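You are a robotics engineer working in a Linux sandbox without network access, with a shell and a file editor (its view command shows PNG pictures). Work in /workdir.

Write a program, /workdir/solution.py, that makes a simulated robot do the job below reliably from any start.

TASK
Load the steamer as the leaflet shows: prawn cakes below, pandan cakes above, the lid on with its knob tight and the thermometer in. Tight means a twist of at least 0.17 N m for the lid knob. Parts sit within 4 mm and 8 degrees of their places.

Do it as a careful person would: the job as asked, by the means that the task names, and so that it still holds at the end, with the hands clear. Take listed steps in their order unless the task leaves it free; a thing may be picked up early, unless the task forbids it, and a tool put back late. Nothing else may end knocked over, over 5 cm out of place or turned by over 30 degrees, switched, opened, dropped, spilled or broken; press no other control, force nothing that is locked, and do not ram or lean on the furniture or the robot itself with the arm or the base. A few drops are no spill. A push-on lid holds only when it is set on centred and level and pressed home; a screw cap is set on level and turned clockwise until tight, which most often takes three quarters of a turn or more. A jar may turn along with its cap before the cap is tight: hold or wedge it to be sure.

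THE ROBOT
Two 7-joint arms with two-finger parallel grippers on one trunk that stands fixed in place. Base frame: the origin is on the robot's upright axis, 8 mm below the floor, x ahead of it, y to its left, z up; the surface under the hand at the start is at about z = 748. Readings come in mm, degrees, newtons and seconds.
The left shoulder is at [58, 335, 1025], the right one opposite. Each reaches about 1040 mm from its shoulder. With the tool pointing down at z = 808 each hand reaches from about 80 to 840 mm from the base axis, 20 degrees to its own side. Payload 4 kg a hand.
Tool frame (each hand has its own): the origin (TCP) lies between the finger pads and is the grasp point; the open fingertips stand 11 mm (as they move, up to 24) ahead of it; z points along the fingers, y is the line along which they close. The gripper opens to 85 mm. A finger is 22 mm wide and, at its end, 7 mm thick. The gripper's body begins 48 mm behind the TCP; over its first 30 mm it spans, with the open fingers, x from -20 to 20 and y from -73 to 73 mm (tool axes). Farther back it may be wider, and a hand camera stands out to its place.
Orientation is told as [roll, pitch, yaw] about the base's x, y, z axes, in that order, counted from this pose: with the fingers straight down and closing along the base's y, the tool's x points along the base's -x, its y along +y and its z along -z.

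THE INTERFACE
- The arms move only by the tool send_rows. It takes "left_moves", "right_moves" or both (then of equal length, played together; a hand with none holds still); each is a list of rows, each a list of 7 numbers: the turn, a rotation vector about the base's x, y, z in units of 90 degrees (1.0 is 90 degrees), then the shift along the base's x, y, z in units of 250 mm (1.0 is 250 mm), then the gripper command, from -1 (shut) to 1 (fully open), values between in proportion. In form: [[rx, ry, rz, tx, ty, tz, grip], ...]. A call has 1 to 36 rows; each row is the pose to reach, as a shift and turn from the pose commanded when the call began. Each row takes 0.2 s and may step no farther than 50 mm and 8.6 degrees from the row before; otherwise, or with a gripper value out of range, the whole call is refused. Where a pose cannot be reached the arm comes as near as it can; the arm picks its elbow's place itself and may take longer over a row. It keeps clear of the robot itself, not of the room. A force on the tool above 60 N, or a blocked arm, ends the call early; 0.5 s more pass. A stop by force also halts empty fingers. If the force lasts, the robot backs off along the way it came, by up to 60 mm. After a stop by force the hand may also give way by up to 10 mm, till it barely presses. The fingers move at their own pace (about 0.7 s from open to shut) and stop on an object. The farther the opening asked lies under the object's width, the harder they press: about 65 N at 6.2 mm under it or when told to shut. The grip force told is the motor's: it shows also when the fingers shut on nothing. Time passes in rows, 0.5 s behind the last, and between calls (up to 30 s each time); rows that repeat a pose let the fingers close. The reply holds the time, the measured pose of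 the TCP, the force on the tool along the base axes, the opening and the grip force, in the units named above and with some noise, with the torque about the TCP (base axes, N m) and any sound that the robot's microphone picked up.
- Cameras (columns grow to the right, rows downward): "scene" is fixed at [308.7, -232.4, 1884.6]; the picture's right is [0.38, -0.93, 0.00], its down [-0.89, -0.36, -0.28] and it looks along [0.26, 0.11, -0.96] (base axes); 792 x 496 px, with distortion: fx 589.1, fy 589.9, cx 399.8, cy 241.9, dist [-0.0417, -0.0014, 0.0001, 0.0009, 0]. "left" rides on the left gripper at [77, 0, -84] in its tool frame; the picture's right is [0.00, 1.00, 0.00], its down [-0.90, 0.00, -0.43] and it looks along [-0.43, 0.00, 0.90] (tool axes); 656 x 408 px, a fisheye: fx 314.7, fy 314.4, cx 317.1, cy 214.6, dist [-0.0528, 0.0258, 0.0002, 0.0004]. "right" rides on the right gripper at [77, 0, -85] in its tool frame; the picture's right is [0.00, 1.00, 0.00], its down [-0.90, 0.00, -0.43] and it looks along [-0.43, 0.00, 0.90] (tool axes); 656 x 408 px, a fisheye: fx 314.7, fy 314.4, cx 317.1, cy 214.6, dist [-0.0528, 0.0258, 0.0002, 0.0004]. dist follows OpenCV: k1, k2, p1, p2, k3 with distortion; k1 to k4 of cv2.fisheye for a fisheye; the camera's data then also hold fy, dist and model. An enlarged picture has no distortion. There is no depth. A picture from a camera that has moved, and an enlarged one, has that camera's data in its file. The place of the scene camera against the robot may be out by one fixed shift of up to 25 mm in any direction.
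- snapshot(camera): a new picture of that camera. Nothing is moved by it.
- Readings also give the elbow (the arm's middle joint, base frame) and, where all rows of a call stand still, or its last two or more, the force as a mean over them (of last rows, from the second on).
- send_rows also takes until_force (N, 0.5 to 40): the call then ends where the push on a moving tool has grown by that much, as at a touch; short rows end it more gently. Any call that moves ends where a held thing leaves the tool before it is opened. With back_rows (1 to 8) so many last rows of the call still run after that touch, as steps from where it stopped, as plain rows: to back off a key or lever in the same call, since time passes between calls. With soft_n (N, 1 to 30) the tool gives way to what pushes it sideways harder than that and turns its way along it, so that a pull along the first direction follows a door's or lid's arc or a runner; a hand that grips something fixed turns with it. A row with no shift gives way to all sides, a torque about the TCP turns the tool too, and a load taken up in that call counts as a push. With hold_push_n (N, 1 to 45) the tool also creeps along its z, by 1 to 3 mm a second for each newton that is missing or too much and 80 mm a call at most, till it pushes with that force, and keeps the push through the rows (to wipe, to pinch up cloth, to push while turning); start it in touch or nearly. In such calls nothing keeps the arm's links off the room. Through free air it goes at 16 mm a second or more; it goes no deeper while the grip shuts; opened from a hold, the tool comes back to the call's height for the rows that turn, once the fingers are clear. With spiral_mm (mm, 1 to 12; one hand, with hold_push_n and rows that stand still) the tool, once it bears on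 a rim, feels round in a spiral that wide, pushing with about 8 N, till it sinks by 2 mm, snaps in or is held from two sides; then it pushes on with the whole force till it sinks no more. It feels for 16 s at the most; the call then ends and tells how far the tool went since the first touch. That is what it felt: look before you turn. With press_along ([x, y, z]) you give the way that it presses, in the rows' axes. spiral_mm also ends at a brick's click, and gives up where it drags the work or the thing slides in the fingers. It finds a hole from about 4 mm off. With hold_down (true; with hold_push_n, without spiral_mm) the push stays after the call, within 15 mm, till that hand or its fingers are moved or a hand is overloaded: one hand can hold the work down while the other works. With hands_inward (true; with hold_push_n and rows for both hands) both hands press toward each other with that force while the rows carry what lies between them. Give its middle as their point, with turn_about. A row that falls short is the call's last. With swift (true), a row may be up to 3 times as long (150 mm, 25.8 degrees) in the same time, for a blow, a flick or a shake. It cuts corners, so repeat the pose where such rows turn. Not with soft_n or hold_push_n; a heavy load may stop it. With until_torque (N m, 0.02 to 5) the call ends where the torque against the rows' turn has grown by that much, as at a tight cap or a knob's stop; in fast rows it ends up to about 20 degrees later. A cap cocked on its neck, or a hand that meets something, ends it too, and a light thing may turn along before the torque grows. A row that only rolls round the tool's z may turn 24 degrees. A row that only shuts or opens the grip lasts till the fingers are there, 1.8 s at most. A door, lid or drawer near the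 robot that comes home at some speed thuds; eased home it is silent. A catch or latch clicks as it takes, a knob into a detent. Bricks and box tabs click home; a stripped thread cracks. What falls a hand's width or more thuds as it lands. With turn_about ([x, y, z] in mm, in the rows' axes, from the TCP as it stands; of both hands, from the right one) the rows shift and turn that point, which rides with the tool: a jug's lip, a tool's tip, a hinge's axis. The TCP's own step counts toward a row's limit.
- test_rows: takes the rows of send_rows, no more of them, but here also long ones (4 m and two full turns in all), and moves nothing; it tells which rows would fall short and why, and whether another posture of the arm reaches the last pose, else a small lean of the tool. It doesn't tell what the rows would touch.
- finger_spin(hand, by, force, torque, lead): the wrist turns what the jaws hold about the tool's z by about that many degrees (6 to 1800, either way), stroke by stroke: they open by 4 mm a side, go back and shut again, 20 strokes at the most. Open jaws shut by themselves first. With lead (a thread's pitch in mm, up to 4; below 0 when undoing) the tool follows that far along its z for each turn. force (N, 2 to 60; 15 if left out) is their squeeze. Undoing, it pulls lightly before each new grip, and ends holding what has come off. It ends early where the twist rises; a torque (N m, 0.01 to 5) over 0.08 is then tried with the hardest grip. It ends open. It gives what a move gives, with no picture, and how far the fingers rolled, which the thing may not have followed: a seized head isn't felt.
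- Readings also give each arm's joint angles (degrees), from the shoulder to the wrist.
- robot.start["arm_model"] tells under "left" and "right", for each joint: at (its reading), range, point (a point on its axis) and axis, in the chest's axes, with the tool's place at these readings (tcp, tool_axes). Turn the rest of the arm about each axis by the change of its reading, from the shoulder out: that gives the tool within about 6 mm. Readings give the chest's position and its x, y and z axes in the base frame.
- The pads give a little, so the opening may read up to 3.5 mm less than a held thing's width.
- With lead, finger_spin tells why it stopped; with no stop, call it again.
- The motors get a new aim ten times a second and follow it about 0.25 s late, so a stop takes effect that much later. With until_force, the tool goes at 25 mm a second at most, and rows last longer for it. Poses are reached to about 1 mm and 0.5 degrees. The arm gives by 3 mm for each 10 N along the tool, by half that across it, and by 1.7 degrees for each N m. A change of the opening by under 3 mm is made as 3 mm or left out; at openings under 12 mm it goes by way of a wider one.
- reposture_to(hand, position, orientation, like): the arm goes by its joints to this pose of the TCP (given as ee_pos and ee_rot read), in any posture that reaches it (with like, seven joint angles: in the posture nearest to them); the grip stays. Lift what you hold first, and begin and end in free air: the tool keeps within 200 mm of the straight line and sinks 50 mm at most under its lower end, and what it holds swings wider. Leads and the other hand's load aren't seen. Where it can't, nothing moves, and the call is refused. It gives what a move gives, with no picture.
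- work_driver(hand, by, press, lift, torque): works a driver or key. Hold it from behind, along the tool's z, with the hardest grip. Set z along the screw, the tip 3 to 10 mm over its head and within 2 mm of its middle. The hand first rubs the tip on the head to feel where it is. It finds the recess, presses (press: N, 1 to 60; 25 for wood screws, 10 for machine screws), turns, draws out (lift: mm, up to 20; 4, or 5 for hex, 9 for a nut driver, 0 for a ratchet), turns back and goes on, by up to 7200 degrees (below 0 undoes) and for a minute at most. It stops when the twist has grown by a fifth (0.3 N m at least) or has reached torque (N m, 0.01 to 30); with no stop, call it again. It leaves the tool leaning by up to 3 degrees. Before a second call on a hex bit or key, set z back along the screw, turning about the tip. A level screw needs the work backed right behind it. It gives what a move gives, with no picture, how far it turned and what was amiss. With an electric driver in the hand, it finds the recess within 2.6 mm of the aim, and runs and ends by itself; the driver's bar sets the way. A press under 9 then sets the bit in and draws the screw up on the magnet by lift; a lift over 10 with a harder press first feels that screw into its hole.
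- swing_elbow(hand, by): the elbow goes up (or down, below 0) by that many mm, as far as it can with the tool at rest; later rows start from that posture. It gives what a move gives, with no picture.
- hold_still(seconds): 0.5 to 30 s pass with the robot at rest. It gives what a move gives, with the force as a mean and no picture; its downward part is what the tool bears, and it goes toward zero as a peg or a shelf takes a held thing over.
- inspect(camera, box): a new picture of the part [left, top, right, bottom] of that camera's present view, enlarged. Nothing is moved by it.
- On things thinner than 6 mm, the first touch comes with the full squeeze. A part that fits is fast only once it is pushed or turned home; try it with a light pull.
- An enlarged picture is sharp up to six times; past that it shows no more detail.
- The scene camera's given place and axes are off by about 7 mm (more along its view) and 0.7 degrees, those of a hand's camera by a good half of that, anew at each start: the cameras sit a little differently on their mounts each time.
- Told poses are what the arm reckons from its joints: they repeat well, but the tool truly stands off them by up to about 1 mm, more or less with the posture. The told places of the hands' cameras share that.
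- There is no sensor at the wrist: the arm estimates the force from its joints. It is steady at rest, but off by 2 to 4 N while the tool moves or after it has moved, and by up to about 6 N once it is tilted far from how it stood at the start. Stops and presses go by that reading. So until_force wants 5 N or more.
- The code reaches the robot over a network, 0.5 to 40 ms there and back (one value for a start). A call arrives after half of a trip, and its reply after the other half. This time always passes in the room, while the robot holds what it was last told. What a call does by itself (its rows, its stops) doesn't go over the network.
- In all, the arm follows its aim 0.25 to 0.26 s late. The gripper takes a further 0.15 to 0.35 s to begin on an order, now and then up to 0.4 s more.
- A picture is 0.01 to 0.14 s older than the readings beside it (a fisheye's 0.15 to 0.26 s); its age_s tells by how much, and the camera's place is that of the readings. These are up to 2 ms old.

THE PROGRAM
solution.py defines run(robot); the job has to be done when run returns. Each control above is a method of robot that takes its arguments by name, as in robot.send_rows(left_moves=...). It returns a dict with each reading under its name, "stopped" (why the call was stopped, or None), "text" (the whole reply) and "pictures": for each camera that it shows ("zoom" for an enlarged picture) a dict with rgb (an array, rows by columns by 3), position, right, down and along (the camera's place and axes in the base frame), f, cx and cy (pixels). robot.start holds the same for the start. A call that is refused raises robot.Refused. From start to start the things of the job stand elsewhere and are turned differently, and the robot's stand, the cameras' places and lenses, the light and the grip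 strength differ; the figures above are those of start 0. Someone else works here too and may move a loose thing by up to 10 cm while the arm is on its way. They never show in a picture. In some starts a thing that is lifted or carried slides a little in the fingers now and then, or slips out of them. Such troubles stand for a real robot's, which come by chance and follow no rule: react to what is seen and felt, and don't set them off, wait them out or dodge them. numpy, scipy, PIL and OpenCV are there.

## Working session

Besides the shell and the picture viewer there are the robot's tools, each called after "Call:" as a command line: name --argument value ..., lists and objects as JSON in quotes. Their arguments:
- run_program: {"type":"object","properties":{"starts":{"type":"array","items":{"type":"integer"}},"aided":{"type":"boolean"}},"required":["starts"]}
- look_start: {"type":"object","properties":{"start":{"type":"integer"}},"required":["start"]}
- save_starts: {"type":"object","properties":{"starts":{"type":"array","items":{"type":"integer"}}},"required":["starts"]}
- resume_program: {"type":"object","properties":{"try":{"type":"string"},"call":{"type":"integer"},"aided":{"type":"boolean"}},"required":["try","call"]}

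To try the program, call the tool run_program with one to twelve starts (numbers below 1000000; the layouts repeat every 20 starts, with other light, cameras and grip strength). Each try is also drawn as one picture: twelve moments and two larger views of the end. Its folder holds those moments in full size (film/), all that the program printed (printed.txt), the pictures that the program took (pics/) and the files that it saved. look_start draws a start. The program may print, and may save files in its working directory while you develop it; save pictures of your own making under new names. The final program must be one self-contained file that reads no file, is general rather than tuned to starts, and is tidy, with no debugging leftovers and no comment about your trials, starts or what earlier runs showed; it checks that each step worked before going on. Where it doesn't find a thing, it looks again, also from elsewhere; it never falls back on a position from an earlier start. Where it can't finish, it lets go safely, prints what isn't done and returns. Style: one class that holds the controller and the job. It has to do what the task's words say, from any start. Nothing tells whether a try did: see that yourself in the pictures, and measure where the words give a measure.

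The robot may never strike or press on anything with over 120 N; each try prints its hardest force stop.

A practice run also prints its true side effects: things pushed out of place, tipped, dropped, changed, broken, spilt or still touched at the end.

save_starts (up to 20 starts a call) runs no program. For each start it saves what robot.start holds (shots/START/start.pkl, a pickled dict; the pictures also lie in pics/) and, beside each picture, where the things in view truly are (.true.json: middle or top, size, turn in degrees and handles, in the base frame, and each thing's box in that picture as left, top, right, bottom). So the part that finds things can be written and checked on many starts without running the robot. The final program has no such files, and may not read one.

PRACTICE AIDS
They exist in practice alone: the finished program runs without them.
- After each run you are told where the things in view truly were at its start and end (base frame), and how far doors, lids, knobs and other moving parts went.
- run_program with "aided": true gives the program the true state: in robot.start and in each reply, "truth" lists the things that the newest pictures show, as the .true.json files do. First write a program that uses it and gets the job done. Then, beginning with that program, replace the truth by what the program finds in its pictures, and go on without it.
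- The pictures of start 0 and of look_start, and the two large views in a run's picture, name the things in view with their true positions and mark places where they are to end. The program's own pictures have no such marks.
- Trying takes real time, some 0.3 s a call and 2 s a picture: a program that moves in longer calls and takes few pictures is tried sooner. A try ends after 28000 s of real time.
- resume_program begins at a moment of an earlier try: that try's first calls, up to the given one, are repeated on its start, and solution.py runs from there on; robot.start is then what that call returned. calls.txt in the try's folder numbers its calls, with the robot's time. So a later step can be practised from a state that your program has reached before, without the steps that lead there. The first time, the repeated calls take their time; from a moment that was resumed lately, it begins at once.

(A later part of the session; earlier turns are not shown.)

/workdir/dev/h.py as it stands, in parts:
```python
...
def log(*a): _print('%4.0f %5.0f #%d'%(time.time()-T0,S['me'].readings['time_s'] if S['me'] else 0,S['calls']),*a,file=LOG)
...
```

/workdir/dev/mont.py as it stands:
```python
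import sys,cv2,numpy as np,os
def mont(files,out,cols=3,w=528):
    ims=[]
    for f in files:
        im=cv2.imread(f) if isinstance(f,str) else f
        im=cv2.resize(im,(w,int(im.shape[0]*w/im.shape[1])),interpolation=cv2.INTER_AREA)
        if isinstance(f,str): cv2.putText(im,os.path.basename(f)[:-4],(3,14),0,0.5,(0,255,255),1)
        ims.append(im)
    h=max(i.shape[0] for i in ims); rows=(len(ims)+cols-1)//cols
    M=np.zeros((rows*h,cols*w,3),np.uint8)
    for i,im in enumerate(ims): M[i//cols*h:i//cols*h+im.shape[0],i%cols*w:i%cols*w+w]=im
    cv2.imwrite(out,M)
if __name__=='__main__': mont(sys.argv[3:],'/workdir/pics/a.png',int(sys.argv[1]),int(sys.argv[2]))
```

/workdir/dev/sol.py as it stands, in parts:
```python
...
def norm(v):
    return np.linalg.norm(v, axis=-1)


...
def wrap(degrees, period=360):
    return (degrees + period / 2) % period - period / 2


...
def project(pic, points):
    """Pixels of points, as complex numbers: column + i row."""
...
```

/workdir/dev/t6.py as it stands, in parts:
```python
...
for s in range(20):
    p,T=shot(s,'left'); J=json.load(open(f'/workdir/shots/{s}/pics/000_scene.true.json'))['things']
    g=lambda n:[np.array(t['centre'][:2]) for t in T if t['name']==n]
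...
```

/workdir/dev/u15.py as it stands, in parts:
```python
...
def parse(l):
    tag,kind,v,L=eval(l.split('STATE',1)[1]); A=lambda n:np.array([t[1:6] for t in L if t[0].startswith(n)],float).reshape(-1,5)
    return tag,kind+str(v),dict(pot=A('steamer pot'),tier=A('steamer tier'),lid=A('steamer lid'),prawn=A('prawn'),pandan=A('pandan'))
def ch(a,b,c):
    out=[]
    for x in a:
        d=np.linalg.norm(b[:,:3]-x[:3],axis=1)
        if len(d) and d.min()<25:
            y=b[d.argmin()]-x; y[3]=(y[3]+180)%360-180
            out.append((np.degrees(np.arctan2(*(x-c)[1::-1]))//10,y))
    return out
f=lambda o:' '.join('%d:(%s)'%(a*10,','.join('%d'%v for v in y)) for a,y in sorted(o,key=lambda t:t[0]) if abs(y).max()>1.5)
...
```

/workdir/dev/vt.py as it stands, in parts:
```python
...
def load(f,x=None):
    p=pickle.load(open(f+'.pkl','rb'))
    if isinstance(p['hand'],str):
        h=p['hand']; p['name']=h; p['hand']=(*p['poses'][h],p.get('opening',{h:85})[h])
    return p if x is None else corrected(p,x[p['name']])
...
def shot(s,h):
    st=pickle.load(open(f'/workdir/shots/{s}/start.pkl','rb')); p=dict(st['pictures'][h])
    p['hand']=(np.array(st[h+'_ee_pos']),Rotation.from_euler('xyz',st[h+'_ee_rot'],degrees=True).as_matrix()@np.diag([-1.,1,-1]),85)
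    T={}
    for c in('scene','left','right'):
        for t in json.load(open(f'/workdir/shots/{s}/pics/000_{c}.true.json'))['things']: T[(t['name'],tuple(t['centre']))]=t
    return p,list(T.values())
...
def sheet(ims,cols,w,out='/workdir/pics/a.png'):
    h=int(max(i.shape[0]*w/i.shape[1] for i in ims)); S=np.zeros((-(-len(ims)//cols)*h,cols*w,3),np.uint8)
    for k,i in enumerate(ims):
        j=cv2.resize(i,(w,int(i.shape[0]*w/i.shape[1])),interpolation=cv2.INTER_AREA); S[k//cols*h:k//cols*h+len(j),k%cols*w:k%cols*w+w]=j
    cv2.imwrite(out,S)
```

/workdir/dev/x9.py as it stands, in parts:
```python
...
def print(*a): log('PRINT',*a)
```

View /workdir/runs/065_start507/film.png

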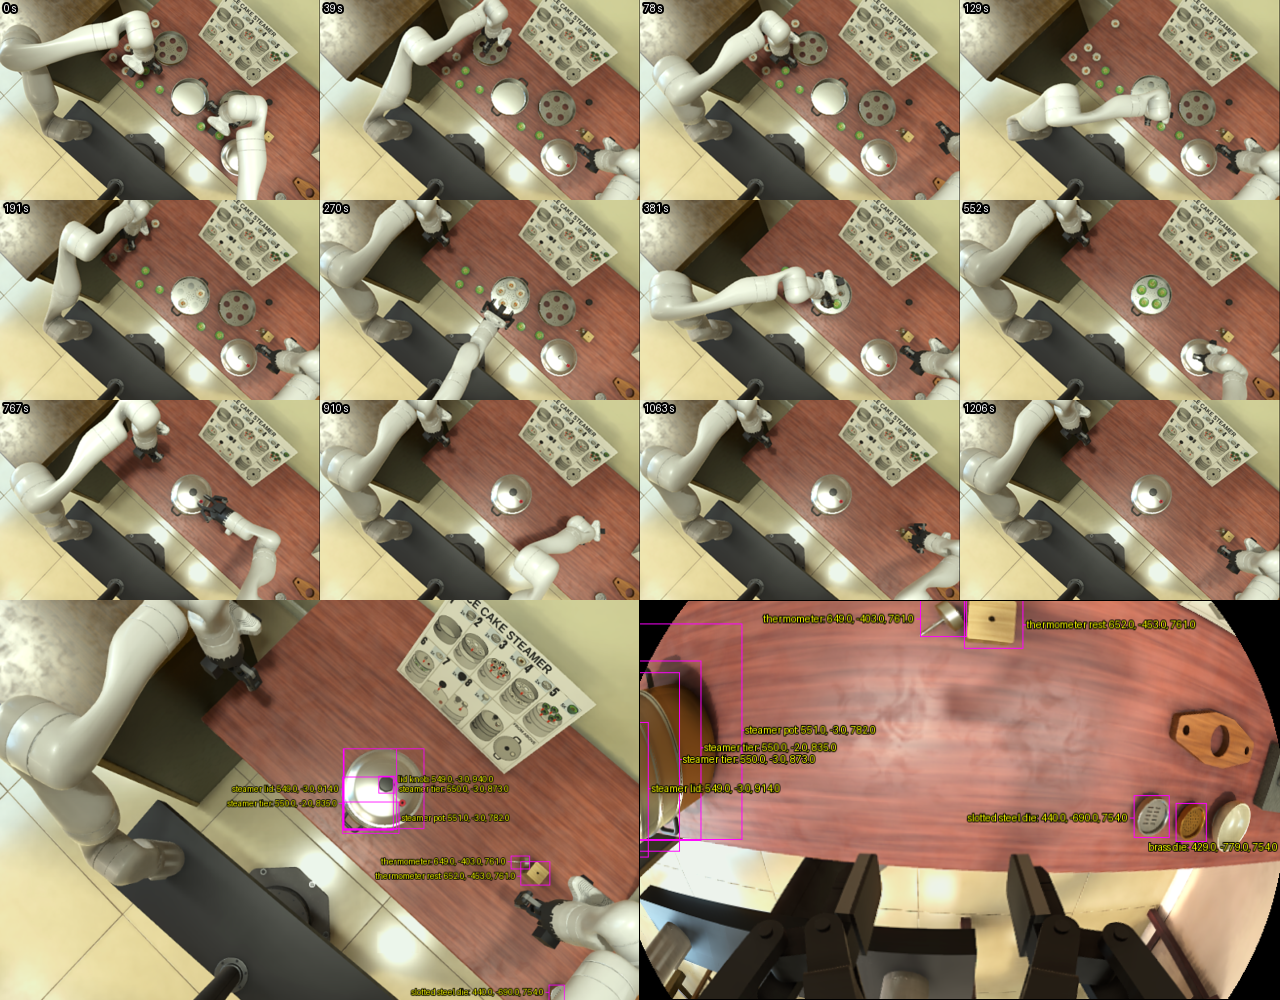

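```bash
cd /workdir/runs/065_start507; sed -n 428,470p calls.txt | cut -c1-200; ls pics | tail -100 | tr '\n' ' '; cat printed.txt | tail -30 | cut -c1-250; cat ../../dev/vt.py
```

```text
428 811.1 s send_rows
429 813.6 s reposture_to
430 817.8 s send_rows
431 817.8 s inspect
432 819.1 s send_rows
433 820.4 s send_rows
434 821.1 s send_rows
435 822.2 s send_rows
436 823.1 s send_rows
437 824.2 s send_rows
438 825.1 s send_rows
439 829.9 s send_rows
440 829.9 s inspect
441 836.9 s send_rows
442 836.9 s inspect
443 841.0 s send_rows
444 841.0 s inspect
445 841.1 s snapshot
446 858.5 s send_rows
447 860.8 s reposture_to
448 864.9 s send_rows
449 864.9 s inspect
450 866.3 s send_rows
451 867.6 s send_rows
452 868.4 s send_rows
453 869.3 s send_rows
454 870.2 s send_rows
455 871.3 s send_rows
456 872.2 s send_rows
457 873.7 s send_rows
458 878.1 s send_rows
459 878.1 s inspect
460 885.7 s send_rows
461 885.7 s inspect
462 889.8 s send_rows
463 889.8 s inspect
464 889.9 s snapshot
465 909.9 s send_rows
466 909.9 s inspect
467 911.4 s send_rows
468 912.6 s send_rows
469 913.3 s send_rows
470 914.4 s send_rows
464_zoom.json 464_zoom.png 466_right.json 466_right.png 467_zoom.json 467_zoom.png 468_zoom.json 468_zoom.png 469_zoom.json 469_zoom.png 470_zoom.json 470_zoom.png 472_zoom.json 472_zoom.png 474_zoom.json 474_zoom.png 475_right.json 475_right.png 480_zoom.json 480_zoom.png 489_zoom.json 489_zoom.png 491_zoom.json 491_zoom.png 493_zoom.json 493_zoom.png 494_right.json 494_right.png 499_zoom.json 499_zoom.png 509_zoom.json 509_zoom.png 511_zoom.json 511_zoom.png 513_zoom.json 513_zoom.png 514_right.json 514_right.png 517_zoom.json 517_zoom.png 526_zoom.json 526_zoom.png 528_zoom.json 528_zoom.png 530_zoom.json 530_zoom.png 531_right.json 531_right.png 536_zoom.json 536_zoom.png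 546_zoom.json 546_zoom.png 548_zoom.json 548_zoom.png 550_zoom.json 550_zoom.png 551_right.json 551_right.png 555_zoom.json 555_zoom.png 566_zoom.json 566_zoom.png 568_zoom.json 568_zoom.png 570_zoom.json 570_zoom.png 571_right.json 571_right.png 575_zoom.json 575_zoom.png 586_zoom.json 586_zoom.png 588_zoom.json 588_zoom.png 590_zoom.json 590_zoom.png 591_right.json 591_right.png 593_zoom.json 593_zoom.png 602_zoom.json 602_zoom.png 604_zoom.json 604_zoom.png 607_zoom.json 607_zoom.png 608_right.json 608_right.png 612_zoom.json 612_zoom.png 622_zoom.json 622_zoom.png 624_zoom.json 624_zoom.png 626_zoom.json 626_zoom.png 627_right.json 627_right.png 632_zoom.json 632_zoom.png Setback: the fingers did not close on the pandan cake 5
Setback: the fingers met something at the thermometer
Setback: the fingers met something at the thermometer
Setback: the fingers met something at the thermometer
Setback: the fingers met something at the thermometer
Setback: the fingers met something at the thermometer
Setback: the fingers met something at the thermometer
Setback: the fingers met something at the thermometer
Setback: the fingers met something at the thermometer
Setback: the fingers met something at the thermometer
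Not done: the thermometer
import sys,pickle,glob,time,os
sys.path.insert(0,'/workdir/dev')
from sol import *
from mont import mont
np.set_printoptions(precision=2,suppress=True,linewidth=220)
def load(f,x=None):
    p=pickle.load(open(f+'.pkl','rb'))
    if isinstance(p['hand'],str):
        h=p['hand']; p['name']=h; p['hand']=(*p['poses'][h],p.get('opening',{h:85})[h])
    return p if x is None else corrected(p,x[p['name']])
def corrected(pic,x):
    A=np.stack([pic['right'],pic['down'],pic['along']],1); B=A@turn(x[3:6])
    return {**pic,'position':pic['position']+A@x[:3],'right':B[:,0],'down':B[:,1],'along':B[:,2]}
def draw(pic,items,k=1):
    im=cv2.resize(pic['rgb'][...,::-1],None,fx=k,fy=k,interpolation=cv2.INTER_CUBIC)
    for shape,f in items:
        for u in outline(pic,shape,f[0],f[1])[1]:
            u=(u+.5+.5j)*k-.5-.5j; cv2.circle(im,(int(u.real*16),int(u.imag*16)),20,(255,0,255),-1,cv2.LINE_AA,4)
    return im
def truth(run): return pickle.load(open(run+'/truth.pkl','rb'))
def get(T,n,p): return sorted([t for t in T if t['name']==n],key=lambda t:norm(np.array(t['centre'][:2])-p[:2]))[0]
def foot(t): return np.array([*t['centre'][:2],t['foot_top_z'][0]])
import json
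def shot(s,h):
    st=pickle.load(open(f'/workdir/shots/{s}/start.pkl','rb')); p=dict(st['pictures'][h])
    p['hand']=(np.array(st[h+'_ee_pos']),Rotation.from_euler('xyz',st[h+'_ee_rot'],degrees=True).as_matrix()@np.diag([-1.,1,-1]),85)
    T={}
    for c in('scene','left','right'):
        for t in json.load(open(f'/workdir/shots/{s}/pics/000_{c}.true.json'))['things']: T[(t['name'],tuple(t['centre']))]=t
    return p,list(T.values())
SHOTS=list(range(20))+list(range(200,260))
def pl(run,n):
    p=pickle.load(open(f'/workdir/runs/{run}/p{n:03d}.pkl','rb')); p['rgb']=cv2.imdecode(p.pop('png'),1); return p
def drawf(pic,fs,k=1): return draw(pic,[(f.shape,(f.at,f.axes)) for f in fs],k)
def pics_of(run,caller):
    return [int(l.split('PIC')[1].split()[0]) for l in open(f'/workdir/runs/{run}/log.txt') if ' PIC ' in l and l.split()[-1]==caller]
def sheet(ims,cols,w,out='/workdir/pics/a.png'):
    h=int(max(i.shape[0]*w/i.shape[1] for i in ims)); S=np.zeros((-(-len(ims)//cols)*h,cols*w,3),np.uint8)
    for k,i in enumerate(ims):
        j=cv2.resize(i,(w,int(i.shape[0]*w/i.shape[1])),interpolation=cv2.INTER_AREA); S[k//cols*h:k//cols*h+len(j),k%cols*w:k%cols*w+w]=j
    cv2.imwrite(out,S)
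```

```bash
cd /workdir/dev; export OMP_NUM_THREADS=1; python3 - <<'E'
from vt import *
D='/workdir/runs/065_start507/pics/'
n=['470_zoom','472_zoom','474_zoom','475_right','480_zoom','499_zoom','517_zoom','536_zoom','555_zoom','575_zoom','593_zoom','612_zoom']
sheet([cv2.imread(D+k+'.png') for k in n],4,330)
for k in n[4:]+['632_zoom']:
    j=json.load(open(D+k+'.json')); print(k,{a:np.round(j[a],2) for a in j if a in('position','right','along')})
E
sed -n 415,427p ../runs/065_start507/calls.txt | tr '\n' ';'; grep -n "def clutter_in" -A22 p2.py; grep -n "def hand_points" -B8 -A22 p2.py; grep -n "def alike" -A6 p2.py;  grep -n "def upward" -A6 p2.py; grep -n "def gaps_to" -A8 p2.py; grep -n "def excess" -A4 p2.py
```

```text
480_zoom {'position': array([ 711.9, -486.1,  898.8]), 'right': array([-0.81, -0.59,  0.  ]), 'along': array([-0.3 ,  0.41, -0.86])}
499_zoom {'position': array([ 692.2, -434.8,  920.7]), 'right': array([-0.82, -0.56,  0.11]), 'along': array([-0.19,  0.09, -0.98])}
517_zoom {'position': array([ 662.7, -421.2,  925.5]), 'right': array([-0.81, -0.59, -0.  ]), 'along': array([-0.  ,  0.01, -1.  ])}
536_zoom {'position': array([ 733.9, -468.4,  896.9]), 'right': array([-0.79, -0.58,  0.21]), 'along': array([-0.44,  0.3 , -0.84])}
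555_zoom {'position': array([ 652. , -463. ,  921.9]), 'right': array([-0.79, -0.58, -0.2 ]), 'along': array([ 0.05,  0.26, -0.96])}
575_zoom {'position': array([ 687.7, -504.9,  896.4]), 'right': array([-0.79, -0.57, -0.21]), 'along': array([-0.16,  0.52, -0.84])}
593_zoom {'position': array([ 721.8, -413.5,  917.7]), 'right': array([-0.77, -0.56,  0.31]), 'along': array([-0.36, -0.03, -0.93])}
612_zoom {'position': array([ 734.8, -497.3,  879.6]), 'right': array([-0.8 , -0.59,  0.11]), 'along': array([-0.45,  0.48, -0.75])}
632_zoom {'position': array([ 683.1, -474.4,  911.9]), 'right': array([-0.81, -0.58, -0.1 ]), 'along': array([-0.13,  0.34, -0.93])}
415 778.4 s send_rows;416 778.4 s inspect;417 784.4 s send_rows;418 784.4 s snapshot;419 785.6 s inspect;420 785.9 s inspect;421 786.1 s inspect;422 786.5 s inspect;423 789.7 s send_rows;424 789.7 s inspect;425 793.8 s send_rows;426 793.8 s inspect;427 793.9 s snapshot;140:def clutter_in(pic, z):
141-    """Points at which the picture shows something on the table, and the middles of small things."""
142-    view, points, seen = plan_view(pic, z + 15, 1.5)
143-    field = edge_field(view) * cv2.erode(np.uint8(seen), np.ones((7, 7)))
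144-    strong = cv2.blur(np.float32(abs(field) > 0.06), (4, 4))[::4, ::4] > 0.2
145-    field /= abs(field) + 0.06
146-    total, real, imaginary = (cv2.GaussianBlur(v, (0, 0), 9) for v in (abs(field), field.real, field.imag))
147-    return points[::4, ::4][strong], peaks(total - np.hypot(real, imaginary), points, 35, 0.07)
148-
149-
150-def candidates(pic, shape, z):
151-    """Places on the table at which the picture may show this part."""
152-    if shape is GAUGE:
153-        return clutter_in(pic, z)[1] - Z * 15
154-    if shape.rests:
155-        return circles(pic, shape.radius - 0.7, z + 14, 0.25) - Z * 14
156-    radius, _, rim = shape.edges[0, :3]
157-    return circles(pic, radius + 0.7, z + rim, 0.3)[:4 if radius > 50 else 40] - Z * rim
158-
159-
160-def leaflets_in(pics, pot):
161-    """The leaflets that stand at the back of the table."""
162-    fits = []
255-    bend, roll = angle(forearm, axes[:, 2]), abs(bearing(forearm @ axes))
256-    twist = angle(np.cross(Z, wrist), np.cross(forearm, axes[:, 2]))
257-    elbow_out = -axes[1, 2] * (hand == "left")    # pointing right swings that elbow toward the furniture
258-    return (excess(reach, 690, 3) + excess(300, reach, 5) + excess(fold + 8, angle(Z, wrist), 2.5)
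259-            + excess(bend, 102, 1.5) + excess(25, bend, 2.5) + excess(twist, 80, 6)
260-            + excess(roll, 0, 60) + excess(roll, 125, 4) + excess(elbow_out, 0.4, 0.025))
261-
262-
263:def hand_points(opening):
264-    """Points on the hand in tool axes, each with the room that it needs; those on the fingers need none."""
265-    tip, half = fingertip(opening), opening / 2
266-    rows = [(x, half + y, tip - z, 0) for x in (-11, 0, 11) for y, z in ((0, 0), (7, 0), (14, 8), (14, 20), (17, 32))]
267-    rows += [(x, y, z, 4) for x in (-16, 16) for y, z in ((half + 24, tip - 45), (66, -55), (66, -100))]
268-    rows += [(97, 15, -91, 6), (70, 15, -75, 6), (-55, 25, -90, 6), (85, 50, -145, 10), (105, 45, -200, 10)]
269-    rows += [(x, -y, z, room) for x, y, z, room in rows]
270-    line_of_sight = [(25, 0, -18, 1), (48, 0, -47, 1)]
271-    return np.array(rows + line_of_sight + [(0, 0, -150, 50), (0, 0, -230, 58), (0, 0, -310, 70)])
272-
273-
274-def gaps_to(points, cylinders, side=1):
275-    """How far points are from each cylinder; with side -1, from its wall as seen from within."""
276-    across = cdist(points[:, :2], cylinders[:, :2]) - cylinders[:, 3]
277-    return np.maximum(side * across, points[:, 2:3] - cylinders[:, 2])
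278-
279-
280-def alike(pose, other):
281-    """Whether two tool poses put the fingers at much the same places."""
282-    return norm(pose[0] - other[0]) < 15 and (abs((pose[1] * other[1]).sum(0)) > 0.98).all()
283-
284-
285-def upward(axes):
280:def alike(pose, other):
281-    """Whether two tool poses put the fingers at much the same places."""
282-    return norm(pose[0] - other[0]) < 15 and (abs((pose[1] * other[1]).sum(0)) > 0.98).all()
283-
284-
285-def upward(axes):
286-    """The steepest way up that keeps a part between the fingers, per mm of rise."""
285:def upward(axes):
286-    """The steepest way up that keeps a part between the fingers, per mm of rise."""
287-    up = Z - axes[2, 1] * axes[:, 1]
288-    return up / up[2]
289-
290-
291-def grip_pose(shape, at, heading, lean=0, side=1, up=Z):
274:def gaps_to(points, cylinders, side=1):
275-    """How far points are from each cylinder; with side -1, from its wall as seen from within."""
276-    across = cdist(points[:, :2], cylinders[:, :2]) - cylinders[:, 3]
277-    return np.maximum(side * across, points[:, 2:3] - cylinders[:, 2])
278-
279-
280-def alike(pose, other):
281-    """Whether two tool poses put the fingers at much the same places."""
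282-    return norm(pose[0] - other[0]) < 15 and (abs((pose[1] * other[1]).sum(0)) > 0.98).all()
245:def excess(value, limit, scale):
246-    return (max(value - limit, 0) / scale) ** 2
247-
248-
249-def strain(hand, at, axes):
```

View /workdir/pics/a.png

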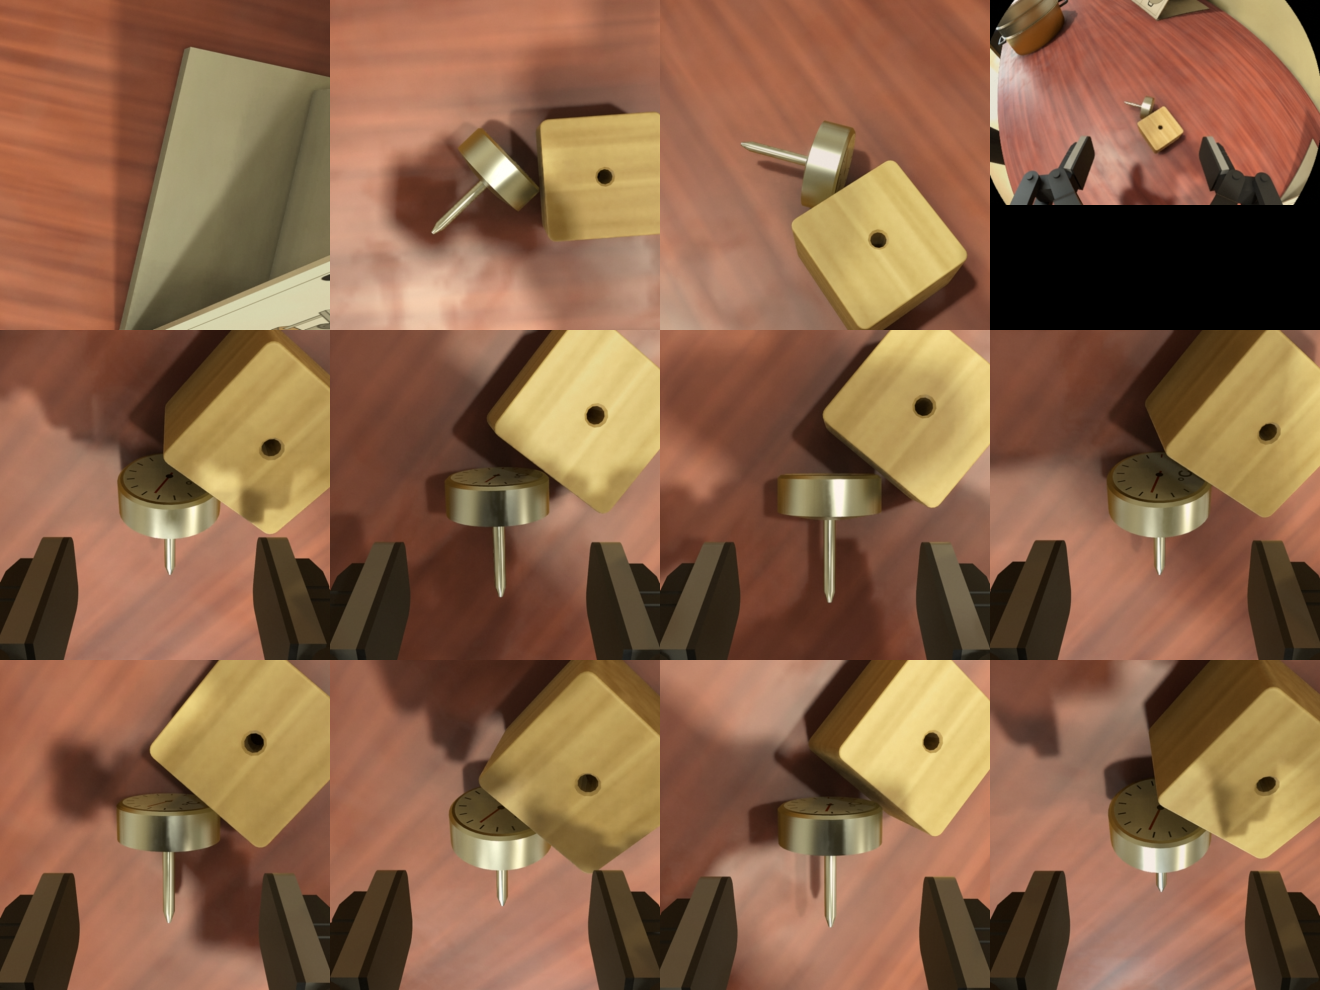

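```bash
cd /workdir/dev; export OMP_NUM_THREADS=1; python3 - <<'E'
from vt import *
import collections
R=collections.defaultdict(list)
for s in sorted(int(os.path.basename(d)) for d in glob.glob('/workdir/shots/*')):
    p,T=shot(s,'right')
    g=[t for t in T if t['name']=='thermometer']
    if not g: R[s%20].append('-'); continue
    g=g[0]; o=min((t for t in T if t is not g),key=lambda t:norm(np.subtract(t['centre'],g['centre'])[:2])-max(t['size'][:2])/2)
    R[s%20].append('%s t%d y%d %s %d'%(np.round(g['centre'][:2]).astype(int),g['tilt'],g['yaw'],o['name'][-5:],norm(np.subtract(o['centre'],g['centre'])[:2])))
for k in sorted(R): print(k,' | '.join(R[k][:5]))
print([t for t in T if 'thermometer' in t['name']])
E
ls ../runs/065_start507/; grep -h thermometer ../runs/065_start507/*.txt | head -8 | cut -c1-600
```

```text
0 [ 791 -480] t180 y-79  knob 65 | [ 766 -531] t62 y8  knob 101 | [ 762 -526] t62 y-13  knob 96 | [ 779 -519] t90 y-36  knob 93
1 [ 652 -676] t180 y143 r lid 218 | [ 649 -643] t90 y-173 r lid 199 | [ 633 -625] t62 y-57 r lid 177 | [ 620 -661] t90 y21 r lid 183
2 [ 724 -459] t62 y102  tier 153 | [ 664 -450] t180 y33  tier 123 | [ 655 -450] t180 y42  tier 122 | [ 656 -445] t180 y46  tier 117
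3 [ 365 -572] t180 y39 r lid 181 | [ 418 -580] t62 y104 r lid 192 | [ 393 -575] t90 y86 r lid 184 | [ 400 -558] t90 y-95 r lid 168
4 [ 496 -205] t180 y-65  tier 138 | [ 478 -257] t62 y1  tier 148 | [ 486 -233] t90 y-17  tier 141 | [ 483 -239] t90 y-20  tier 143
5 [ 475 -214] t90 y-115 r lid 139 | [ 450 -216] t62 y1 r lid 147 | [ 458 -204] t62 y-93 r lid 154 | [ 504 -224] t180 y-158 r lid 123
6 [ 692 -412] t90 y-12  tier 221 | [ 699 -413] t90 y-14  tier 226 | [ 699 -414] t90 y-15  tier 227 | [ 697 -431] t62 y78  tier 240
7 [ 687 -421] t180 y-177  tier 187 | [ 656 -397] t90 y-143  tier 162 | [ 673 -411] t180 y171  tier 176 | [ 649 -387] t62 y-121  tier 152
8 [ 624 -499] t90 y150  tier 165 | [ 601 -509] t180 y71 r lid 161 | [ 632 -504] t90 y151  tier 171 | [ 633 -504] t90 y144  tier 171
9 [ 862 -385] t90 y-23  tier 186 | [ 865 -399] t90 y-28  tier 195 | [ 874 -360] t180 y-71  tier 189 | [ 867 -401] t90 y-35  tier 197
10 [ 767 -341] t90 y-43  tier 221 | [ 774 -335] t90 y-31  tier 223 | [ 755 -350] t62 y-18  tier 217 | [ 772 -335] t90 y-36  tier 221
11 [ 778 -275] t180 y-53  tier 194 | [ 790 -321] t90 y172  tier 223 | [ 771 -321] t90 y-12  tier 206 | [ 779 -270] t180 y-43  tier 194
12 [ 799 -486] t90 y-133  tier 239 | [ 840 -514] t180 y179  tier 284 | [ 787 -474] t62 y-45  tier 223 | [ 838 -508] t180 y179  tier 278
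13 [ 834 -376] t62 y-62  knob 166 | [ 883 -375] t180 y-129  knob 213 | [ 852 -405] t62 y67  knob 193 | [ 845 -387] t90 y-86  knob 180
14 [ 503 -186] t62 y153  cake 82 | [ 501 -191] t62 y104 r lid 150 | [ 487 -181] t90 y61  cake 66 | [ 483 -186] t62 y92  cake 62
15 [ 872 -392] t62 y-64  knob 100 | [ 892 -411] t90 y-149  knob 119 | [ 880 -410] t90 y-155  knob 107 | [ 889 -407] t90 y-153  knob 116
16 [ 844 -365] t62 y177  knob 142 | [ 822 -412] t180 y110  knob 91 | [ 842 -362] t62 y178  knob 143 | [ 836 -376] t90 y153  knob 128
17 [ 669 -547] t90 y73 r lid 202 | [ 678 -547] t90 y74 r lid 210 | [ 690 -558] t62 y92 r lid 225 | [ 690 -556] t62 y92 r lid 224
18 [ 486 -644] t62 y-61 r lid 224 | [ 467 -642] t62 y-68 r lid 212 | [ 481 -652] t90 y-91 r lid 228 | [ 529 -642] t180 y-131 r lid 250
19 [ 599 -664] t62 y-95 r lid 207 | [ 617 -674] t90 y-113 r lid 226 | [ 617 -673] t90 y-113 r lid 225 | [ 613 -675] t90 y-113 r lid 224
[{'name': 'thermometer', 'centre': [613.0, -675.0, 753.0], 'size': [34.0, 34.0, 42.0], 'yaw': -113.0, 'tilt': 90, 'foot_top_z': [729.0, 777.0], 'box': [70, 205, 90, 236]}]
calls.txt
film
film.png
pics
printed.txt
solution.py
Setback: the fingers met something at the thermometer
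Setback: the fingers met something at the thermometer
Setback: the fingers met something at the thermometer
Setback: the fingers met something at the thermometer
Setback: the fingers met something at the thermometer
Setback: the fingers met something at the thermometer
Setback: the fingers met something at the thermometer
Setback: the fingers met something at the thermometer
```

```bash
cd /workdir/dev; export OMP_NUM_THREADS=1; python3 - <<'E'
from vt import *
j=json.load(open('/workdir/shots/207/pics/000_scene.true.json')); print(j.keys()); print([t['name'] for t in j['things']])
for k in j:
    if k!='things': print(k,str(j[k])[:600])
ims=[]
S=sorted((int(os.path.basename(d)) for d in glob.glob('/workdir/shots/*')),key=lambda s:(s%20,s))
print(len(S))
for s in S:
    p,T=shot(s,'right'); g=[t for t in T if t['name']=='thermometer'][0]
    st=pickle.load(open(f'/workdir/shots/{s}/start.pkl','rb'))
    cam='scene' if any(t['name']=='thermometer' for t in json.load(open(f'/workdir/shots/{s}/pics/000_scene.true.json'))['things']) else 'right'
    b=[t for t in json.load(open(f'/workdir/shots/{s}/pics/000_{cam}.true.json'))['things'] if t['name']=='thermometer'][0]['box']
    r=36 if cam=='scene' else 70
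    im=cv2.resize(cv2.getRectSubPix(st['pictures'][cam]['rgb'][...,::-1].copy(),(2*r,2*r),((b[0]+b[2])/2,(b[1]+b[3])/2)),(120,120),interpolation=cv2.INTER_CUBIC)
    cv2.putText(im,str(s),(2,12),0,.4,(255,255,0)); ims.append(im)
sheet(ims,12,120)
E
```

```text
dict_keys(['time_s', 'things'])
['steamer pot', 'steamer tier', 'prawn rice cake', 'prawn rice cake', 'prawn rice cake', 'prawn rice cake', 'prawn rice cake', 'steamer tier', 'pandan rice cake', 'pandan rice cake', 'pandan rice cake', 'pandan rice cake', 'pandan rice cake', 'steamer lid', 'thermometer', 'lid knob']
time_s 0.0
80Traceback (most recent call last):
  File "<stdin>", line 12, in <module>
KeyError: 'box'
```

View /workdir/pics/a.png

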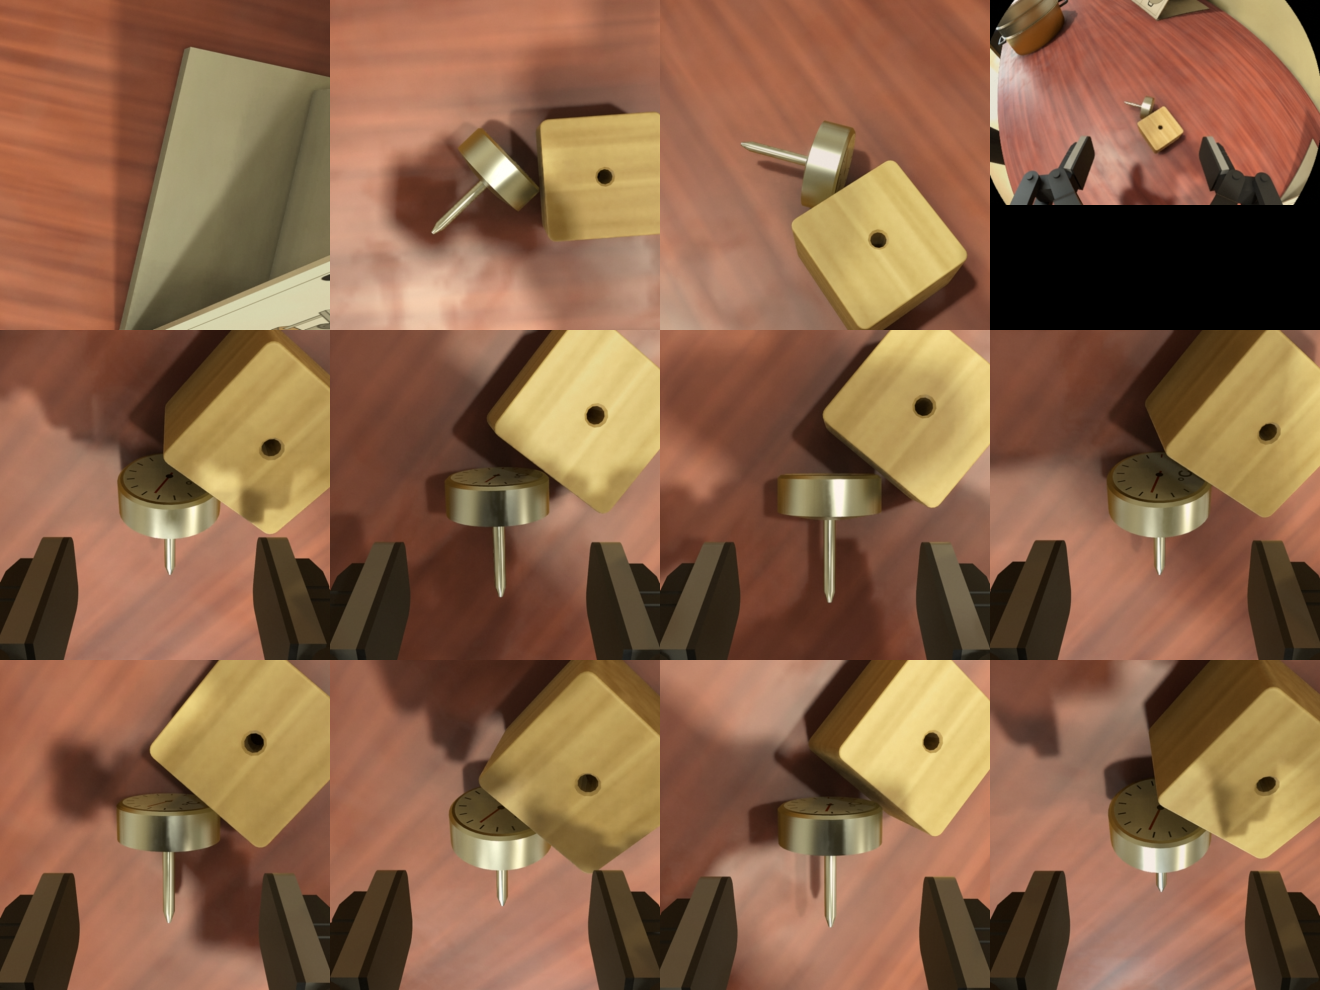

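```bash
cd /workdir/dev; export OMP_NUM_THREADS=1; cat > g1.py <<'E'
from vt import *
ims=[]
S=sorted((int(os.path.basename(d)) for d in glob.glob('/workdir/shots/*')),key=lambda s:(s%20,s))
for s in S:
    p,T=shot(s,'right'); g=[t for t in T if t['name']=='thermometer'][0]
    st=pickle.load(open(f'/workdir/shots/{s}/start.pkl','rb')); p={k:(np.array(v) if isinstance(v,list) else v) for k,v in st['pictures']['scene'].items()}
    u=project(p,np.array(g['centre'])); r=44
    im=cv2.resize(cv2.getRectSubPix(p['rgb'][...,::-1].copy(),(2*r,2*r),(u.real,u.imag)),(120,120),interpolation=cv2.INTER_CUBIC)
    cv2.putText(im,str(s),(2,12),0,.4,(255,255,0)); ims.append(im)
sheet(ims,12,120)
E
python3 g1.py
```

```text
(no output)
```

View /workdir/pics/a.png

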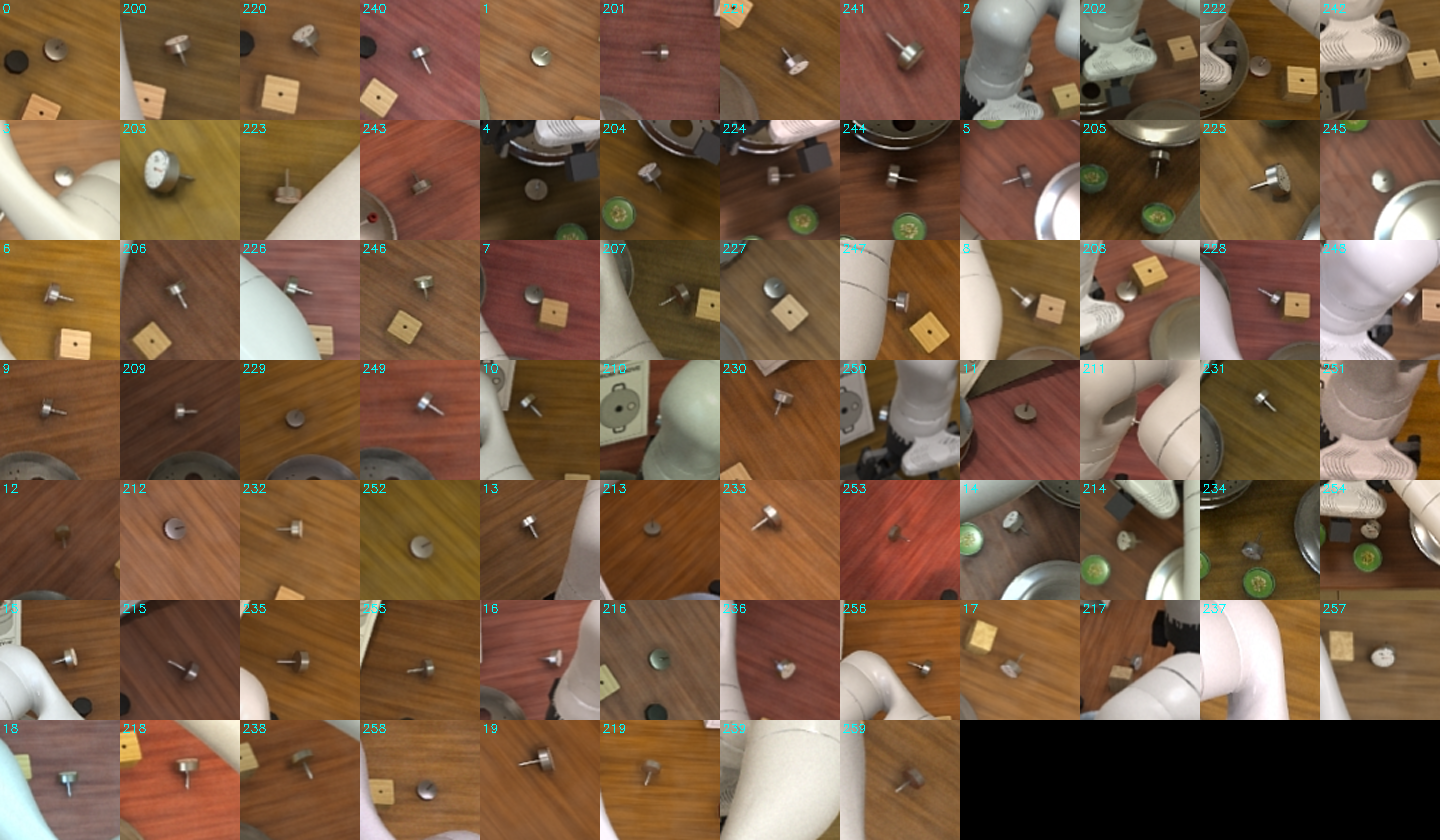

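```bash
cd /workdir/dev; export OMP_NUM_THREADS=1; cat > u19.py <<'E'
import sys; a=sys.argv[1:]; sys.argv=sys.argv[:1]
from u15 import *
import pickle
R=[]
for D in sorted(sum((glob.glob('/workdir/runs/'+x+'*') for x in a),[])):
    prev=None; cyc=collections.Counter()
    for l in open(D+'/log.txt'):
        if ' STATE ' in l:
            tag,kind,d=parse(l); ph='b' if kind[0]=='b' else 'g'; cyc[ph]+=tag=='1close'
            if not(len(d['pot']) and len(d['lid']) and len(d['tier'])==2): continue
            d['tier']=d['tier'][d['tier'][:,2].argsort()]
            if prev and prev['lid'][0,4]<4:
                for k in('prawn','pandan'): prev[k]=prev[k][prev[k][:,4]<2]
                c={k:ch(prev[k],d[k],d['pot'][0]) for k in d}
                Y=np.array([y for _,y in c['pandan']]).reshape(-1,5)
                if len(Y)>1:
                    R.append(dict(s=D[-3:],cyc=cyc[ph],kind=kind,tag=tag,mv=np.linalg.norm(Y[:,:2],axis=1).mean(),tilt=(abs(Y[:,4])>8).any(),a=prev,b=d))
            prev=d
pickle.dump(R,open('R73.pkl','wb'))
E
python3 u19.py 073; cat > u20.py <<'E'
import pickle,numpy as np,collections
R=pickle.load(open('R73.pkl','rb')); n=np.linalg.norm; wrap=lambda d,p:(d+p/2)%p-p/2
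def tab(name,R,f):
    D=collections.defaultdict(list)
    for r in R: D[f(r)].append((r['mv']>0.9,r['tilt']))
    print('  ',name,' '.join('%s:%d%s/%d'%(k,sum(v[0] for v in D[k]),'!'*int(sum(v[1] for v in D[k])),len(D[k])) for k in sorted(D) if len(D[k])>3))
for nm,sel in dict(bclose=lambda r:r['kind'][0]=='b' and r['tag']=='1close',blift=lambda r:r['kind'][0]=='b' and r['tag']=='2lift',bopen=lambda r:r['kind'][0]=='b' and r['tag']=='3open',gclose=lambda r:r['kind']in'ABC' and r['tag']=='1close',Aair=lambda r:r['kind']=='A' and r['tag']=='3air').items():
    Q=[r for r in R if sel(r)]; print(nm); w='b' if nm=='bopen' else 'a'
    tab('kind',Q,lambda r:r['kind'])
    tab('start',Q,lambda r:r['s'])
    tab('off',Q,lambda r:round(n((r['a']['lid'][0]-r['a']['tier'][1])[:2])))
    tab('yaw',Q,lambda r:int(np.clip(wrap(r[w]['lid'][0,3]-r['a']['tier'][1,3],72),-6,6)))
    tab('t21',Q,lambda r:round(n((r['a']['tier'][0]-r['a']['tier'][1])[:2])))
    tab('cyc',Q,lambda r:int(np.log2(r['cyc'])))
tab('all',R,lambda r:r['kind']+r['tag'])
E
python3 u20.py
```

```text
bclose
   kind boss0:11!/220 boss16:15!!/269 boss18.5:2!/239
   start 402:1/98 403:4!/59 404:4/83 407:2!/74 411:7/70 414:2!/45 417:3/83 435:1/90 506:3!/48 511:1/78
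   off 0:2!/152 1:19!!!/481 2:6/93
   yaw -2:1/10 -1:4!!/50 0:14!!/422 1:7/190 2:1/22 3:0/11 4:1/13
   t21 0:1/41 1:16!/380 2:10!!/288 3:1!/19
   cyc 0:0/10 1:3!/20 2:2/36 3:6!!/68 4:1/127 5:6/296 6:10!/171
blift
   kind boss0:5!/220 boss16:5!/268 boss18.5:6!/240
   start 402:1/98 403:2/59 404:0/83 407:1/74 411:5!!!/70 414:0/45 417:2/83 435:1/90 506:4/48 511:0/78
   off 0:0/131 1:11!!!/460 2:5/133 3:0/4
   yaw -6:2/5 -2:0/13 -1:3!/53 0:1/420 1:6/178 2:2!/26 3:0/12 4:1/11 6:0/4
   t21 0:2/41 1:9!!!/370 2:4/297 3:1/20
   cyc 0:1/10 1:0/19 2:1/36 3:3!/67 4:2/128 5:8!!/297 6:1/171
bopen
   kind boss0:10!/220 boss16:18!!!!!!/268 boss18.5:11!/241
   start 402:1/98 403:8!/60 404:3/83 407:1/74 411:11!!/70 414:3!!/45 417:1/83 435:2/90 506:6!!/48 511:3!/78
   off 0:4/166 1:22!!!!/467 2:11!!!/85 3:2!/10
   yaw -2:4!!!/8 -1:9!!!/52 0:12!/428 1:8!/190 2:1/20 3:1/9 4:1/12
   t21 0:3/38 1:17!!!/376 2:18!!!!!/299 3:1/16
   cyc 0:0/10 1:3!/19 2:1/36 3:3!!/67 4:6!!/128 5:20!!/298 6:6!/171
gclose
   kind A:22!!!!/609 B:11!!!/559 C:4/572
   start 402:1!/213 403:7!/172 404:1/166 407:6!/252 411:4!/162 417:6!/218 435:3!/205 506:7!/176 511:2/176
   off 0:2/290 1:16!!!/907 2:18!!!/503 3:1!/40
   yaw -3:1/30 -2:0/92 -1:11!!/287 0:16!!!!/988 1:6!/270 2:2/34 3:0/11 4:1/25
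   t21 0:4!/101 1:18!!!!/853 2:14!!/721 3:1/65
   cyc 0:0/4 1:0/16 2:1/27 3:2/58 4:5!/109 5:5!/205 6:7/424 7:16!!!!!/771 8:1/126
Aair
   kind A:28!!/608
   start 402:0/83 403:2/61 404:6/54 407:3/85 411:10!/63 417:2/77 435:2!/67 506:0/63 511:3/55
   off 0:0/78 1:11/329 2:16!!/193 3:1/8
   yaw -3:1/11 -2:2/40 -1:5/91 0:13!/307 1:4!/131 2:2/13 4:0/9
   t21 0:3/37 1:13/297 2:12!!/251 3:0/23
   cyc 1:0/8 2:1/10 3:1!/21 4:3/46 5:5!/70 6:4/144 7:14/271 8:0/36
   all A1close:22!!!!/609 A3air:28!!/608 A4drop:1!/609 B1close:11!!!/559 B2lift:9/559 B3air:20/559 B4drop:4/559 C1close:4/572 C2lift:4/572 C3air:15/572 C4drop:4/572 D0left:8/640 D1close:3/640 D3air:20/640 D4drop:3/640 Dfail:0/10 Dfail2:2/10 Sstart:8/9 boss01close:11!/220 boss02lift:5!/220 boss03open:10!/220 boss161close:15!!/269 boss162lift:5!/268 boss163open:18!!!!!!/268 boss18.51close:2!/239 boss18.52lift:6!/240 boss18.53open:11!/241
```

```bash
cd /workdir/dev; export OMP_NUM_THREADS=1; python3 - <<'E'
import pickle,numpy as np,collections
R=pickle.load(open('R73.pkl','rb'))
for kind,tag in (('A','1close'),('A','3air'),('C','1close'),('C','2lift'),('C','3air'),('D','3air')):
    print(kind,tag,end=': ')
    for s in sorted({r['s'] for r in R}):
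        Q=[r for r in R if r['kind']==kind and r['tag']==tag and r['s']==s]
        if Q: print('%s z%.1f t%.1f'%(s,np.mean([r['b']['lid'][0,2]-r['b']['tier'][1,2]-41 for r in Q]),np.mean([r['b']['lid'][0,4] for r in Q])),end=' | ')
    print()
E
grep -v STATE ../runs/073_start511/log.txt | sed -n 3000,3030p | cut -c1-200
```

```text
A 1close: 402 z0.0 t0.0 | 403 z0.0 t0.0 | 404 z0.0 t0.0 | 407 z0.7 t0.6 | 411 z0.0 t0.0 | 417 z0.0 t0.0 | 435 z0.3 t0.0 | 506 z0.0 t0.0 | 511 z0.0 t0.0 | 
A 3air: 402 z2.0 t1.0 | 403 z2.0 t1.0 | 404 z2.2 t1.1 | 407 z3.6 t0.3 | 411 z1.6 t1.0 | 417 z2.3 t0.0 | 435 z2.3 t0.2 | 506 z1.9 t1.0 | 511 z1.3 t1.0 | 
C 1close: 402 z0.0 t0.0 | 403 z0.0 t0.0 | 404 z0.0 t0.0 | 407 z0.8 t0.8 | 411 z0.0 t0.0 | 417 z0.0 t0.0 | 435 z0.4 t0.0 | 506 z0.0 t0.0 | 511 z0.0 t0.0 | 
C 2lift: 402 z2.0 t1.0 | 403 z1.9 t1.0 | 404 z2.1 t1.0 | 407 z2.3 t1.1 | 411 z1.2 t1.0 | 417 z1.3 t1.0 | 435 z1.4 t1.0 | 506 z1.4 t1.0 | 511 z1.2 t1.0 | 
C 3air: 402 z2.0 t1.0 | 403 z2.0 t1.0 | 404 z2.3 t1.0 | 407 z2.7 t1.2 | 411 z1.4 t1.1 | 417 z1.8 t1.0 | 435 z2.0 t1.0 | 506 z2.0 t1.0 | 511 z1.5 t1.0 | 
D 3air: 402 z2.2 t1.2 | 403 z2.1 t1.1 | 404 z2.3 t1.0 | 407 z4.3 t0.6 | 411 z1.4 t1.1 | 417 z2.8 t0.1 | 435 z3.0 t0.0 | 506 z2.3 t1.1 | 511 z1.7 t1.2 | 
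```

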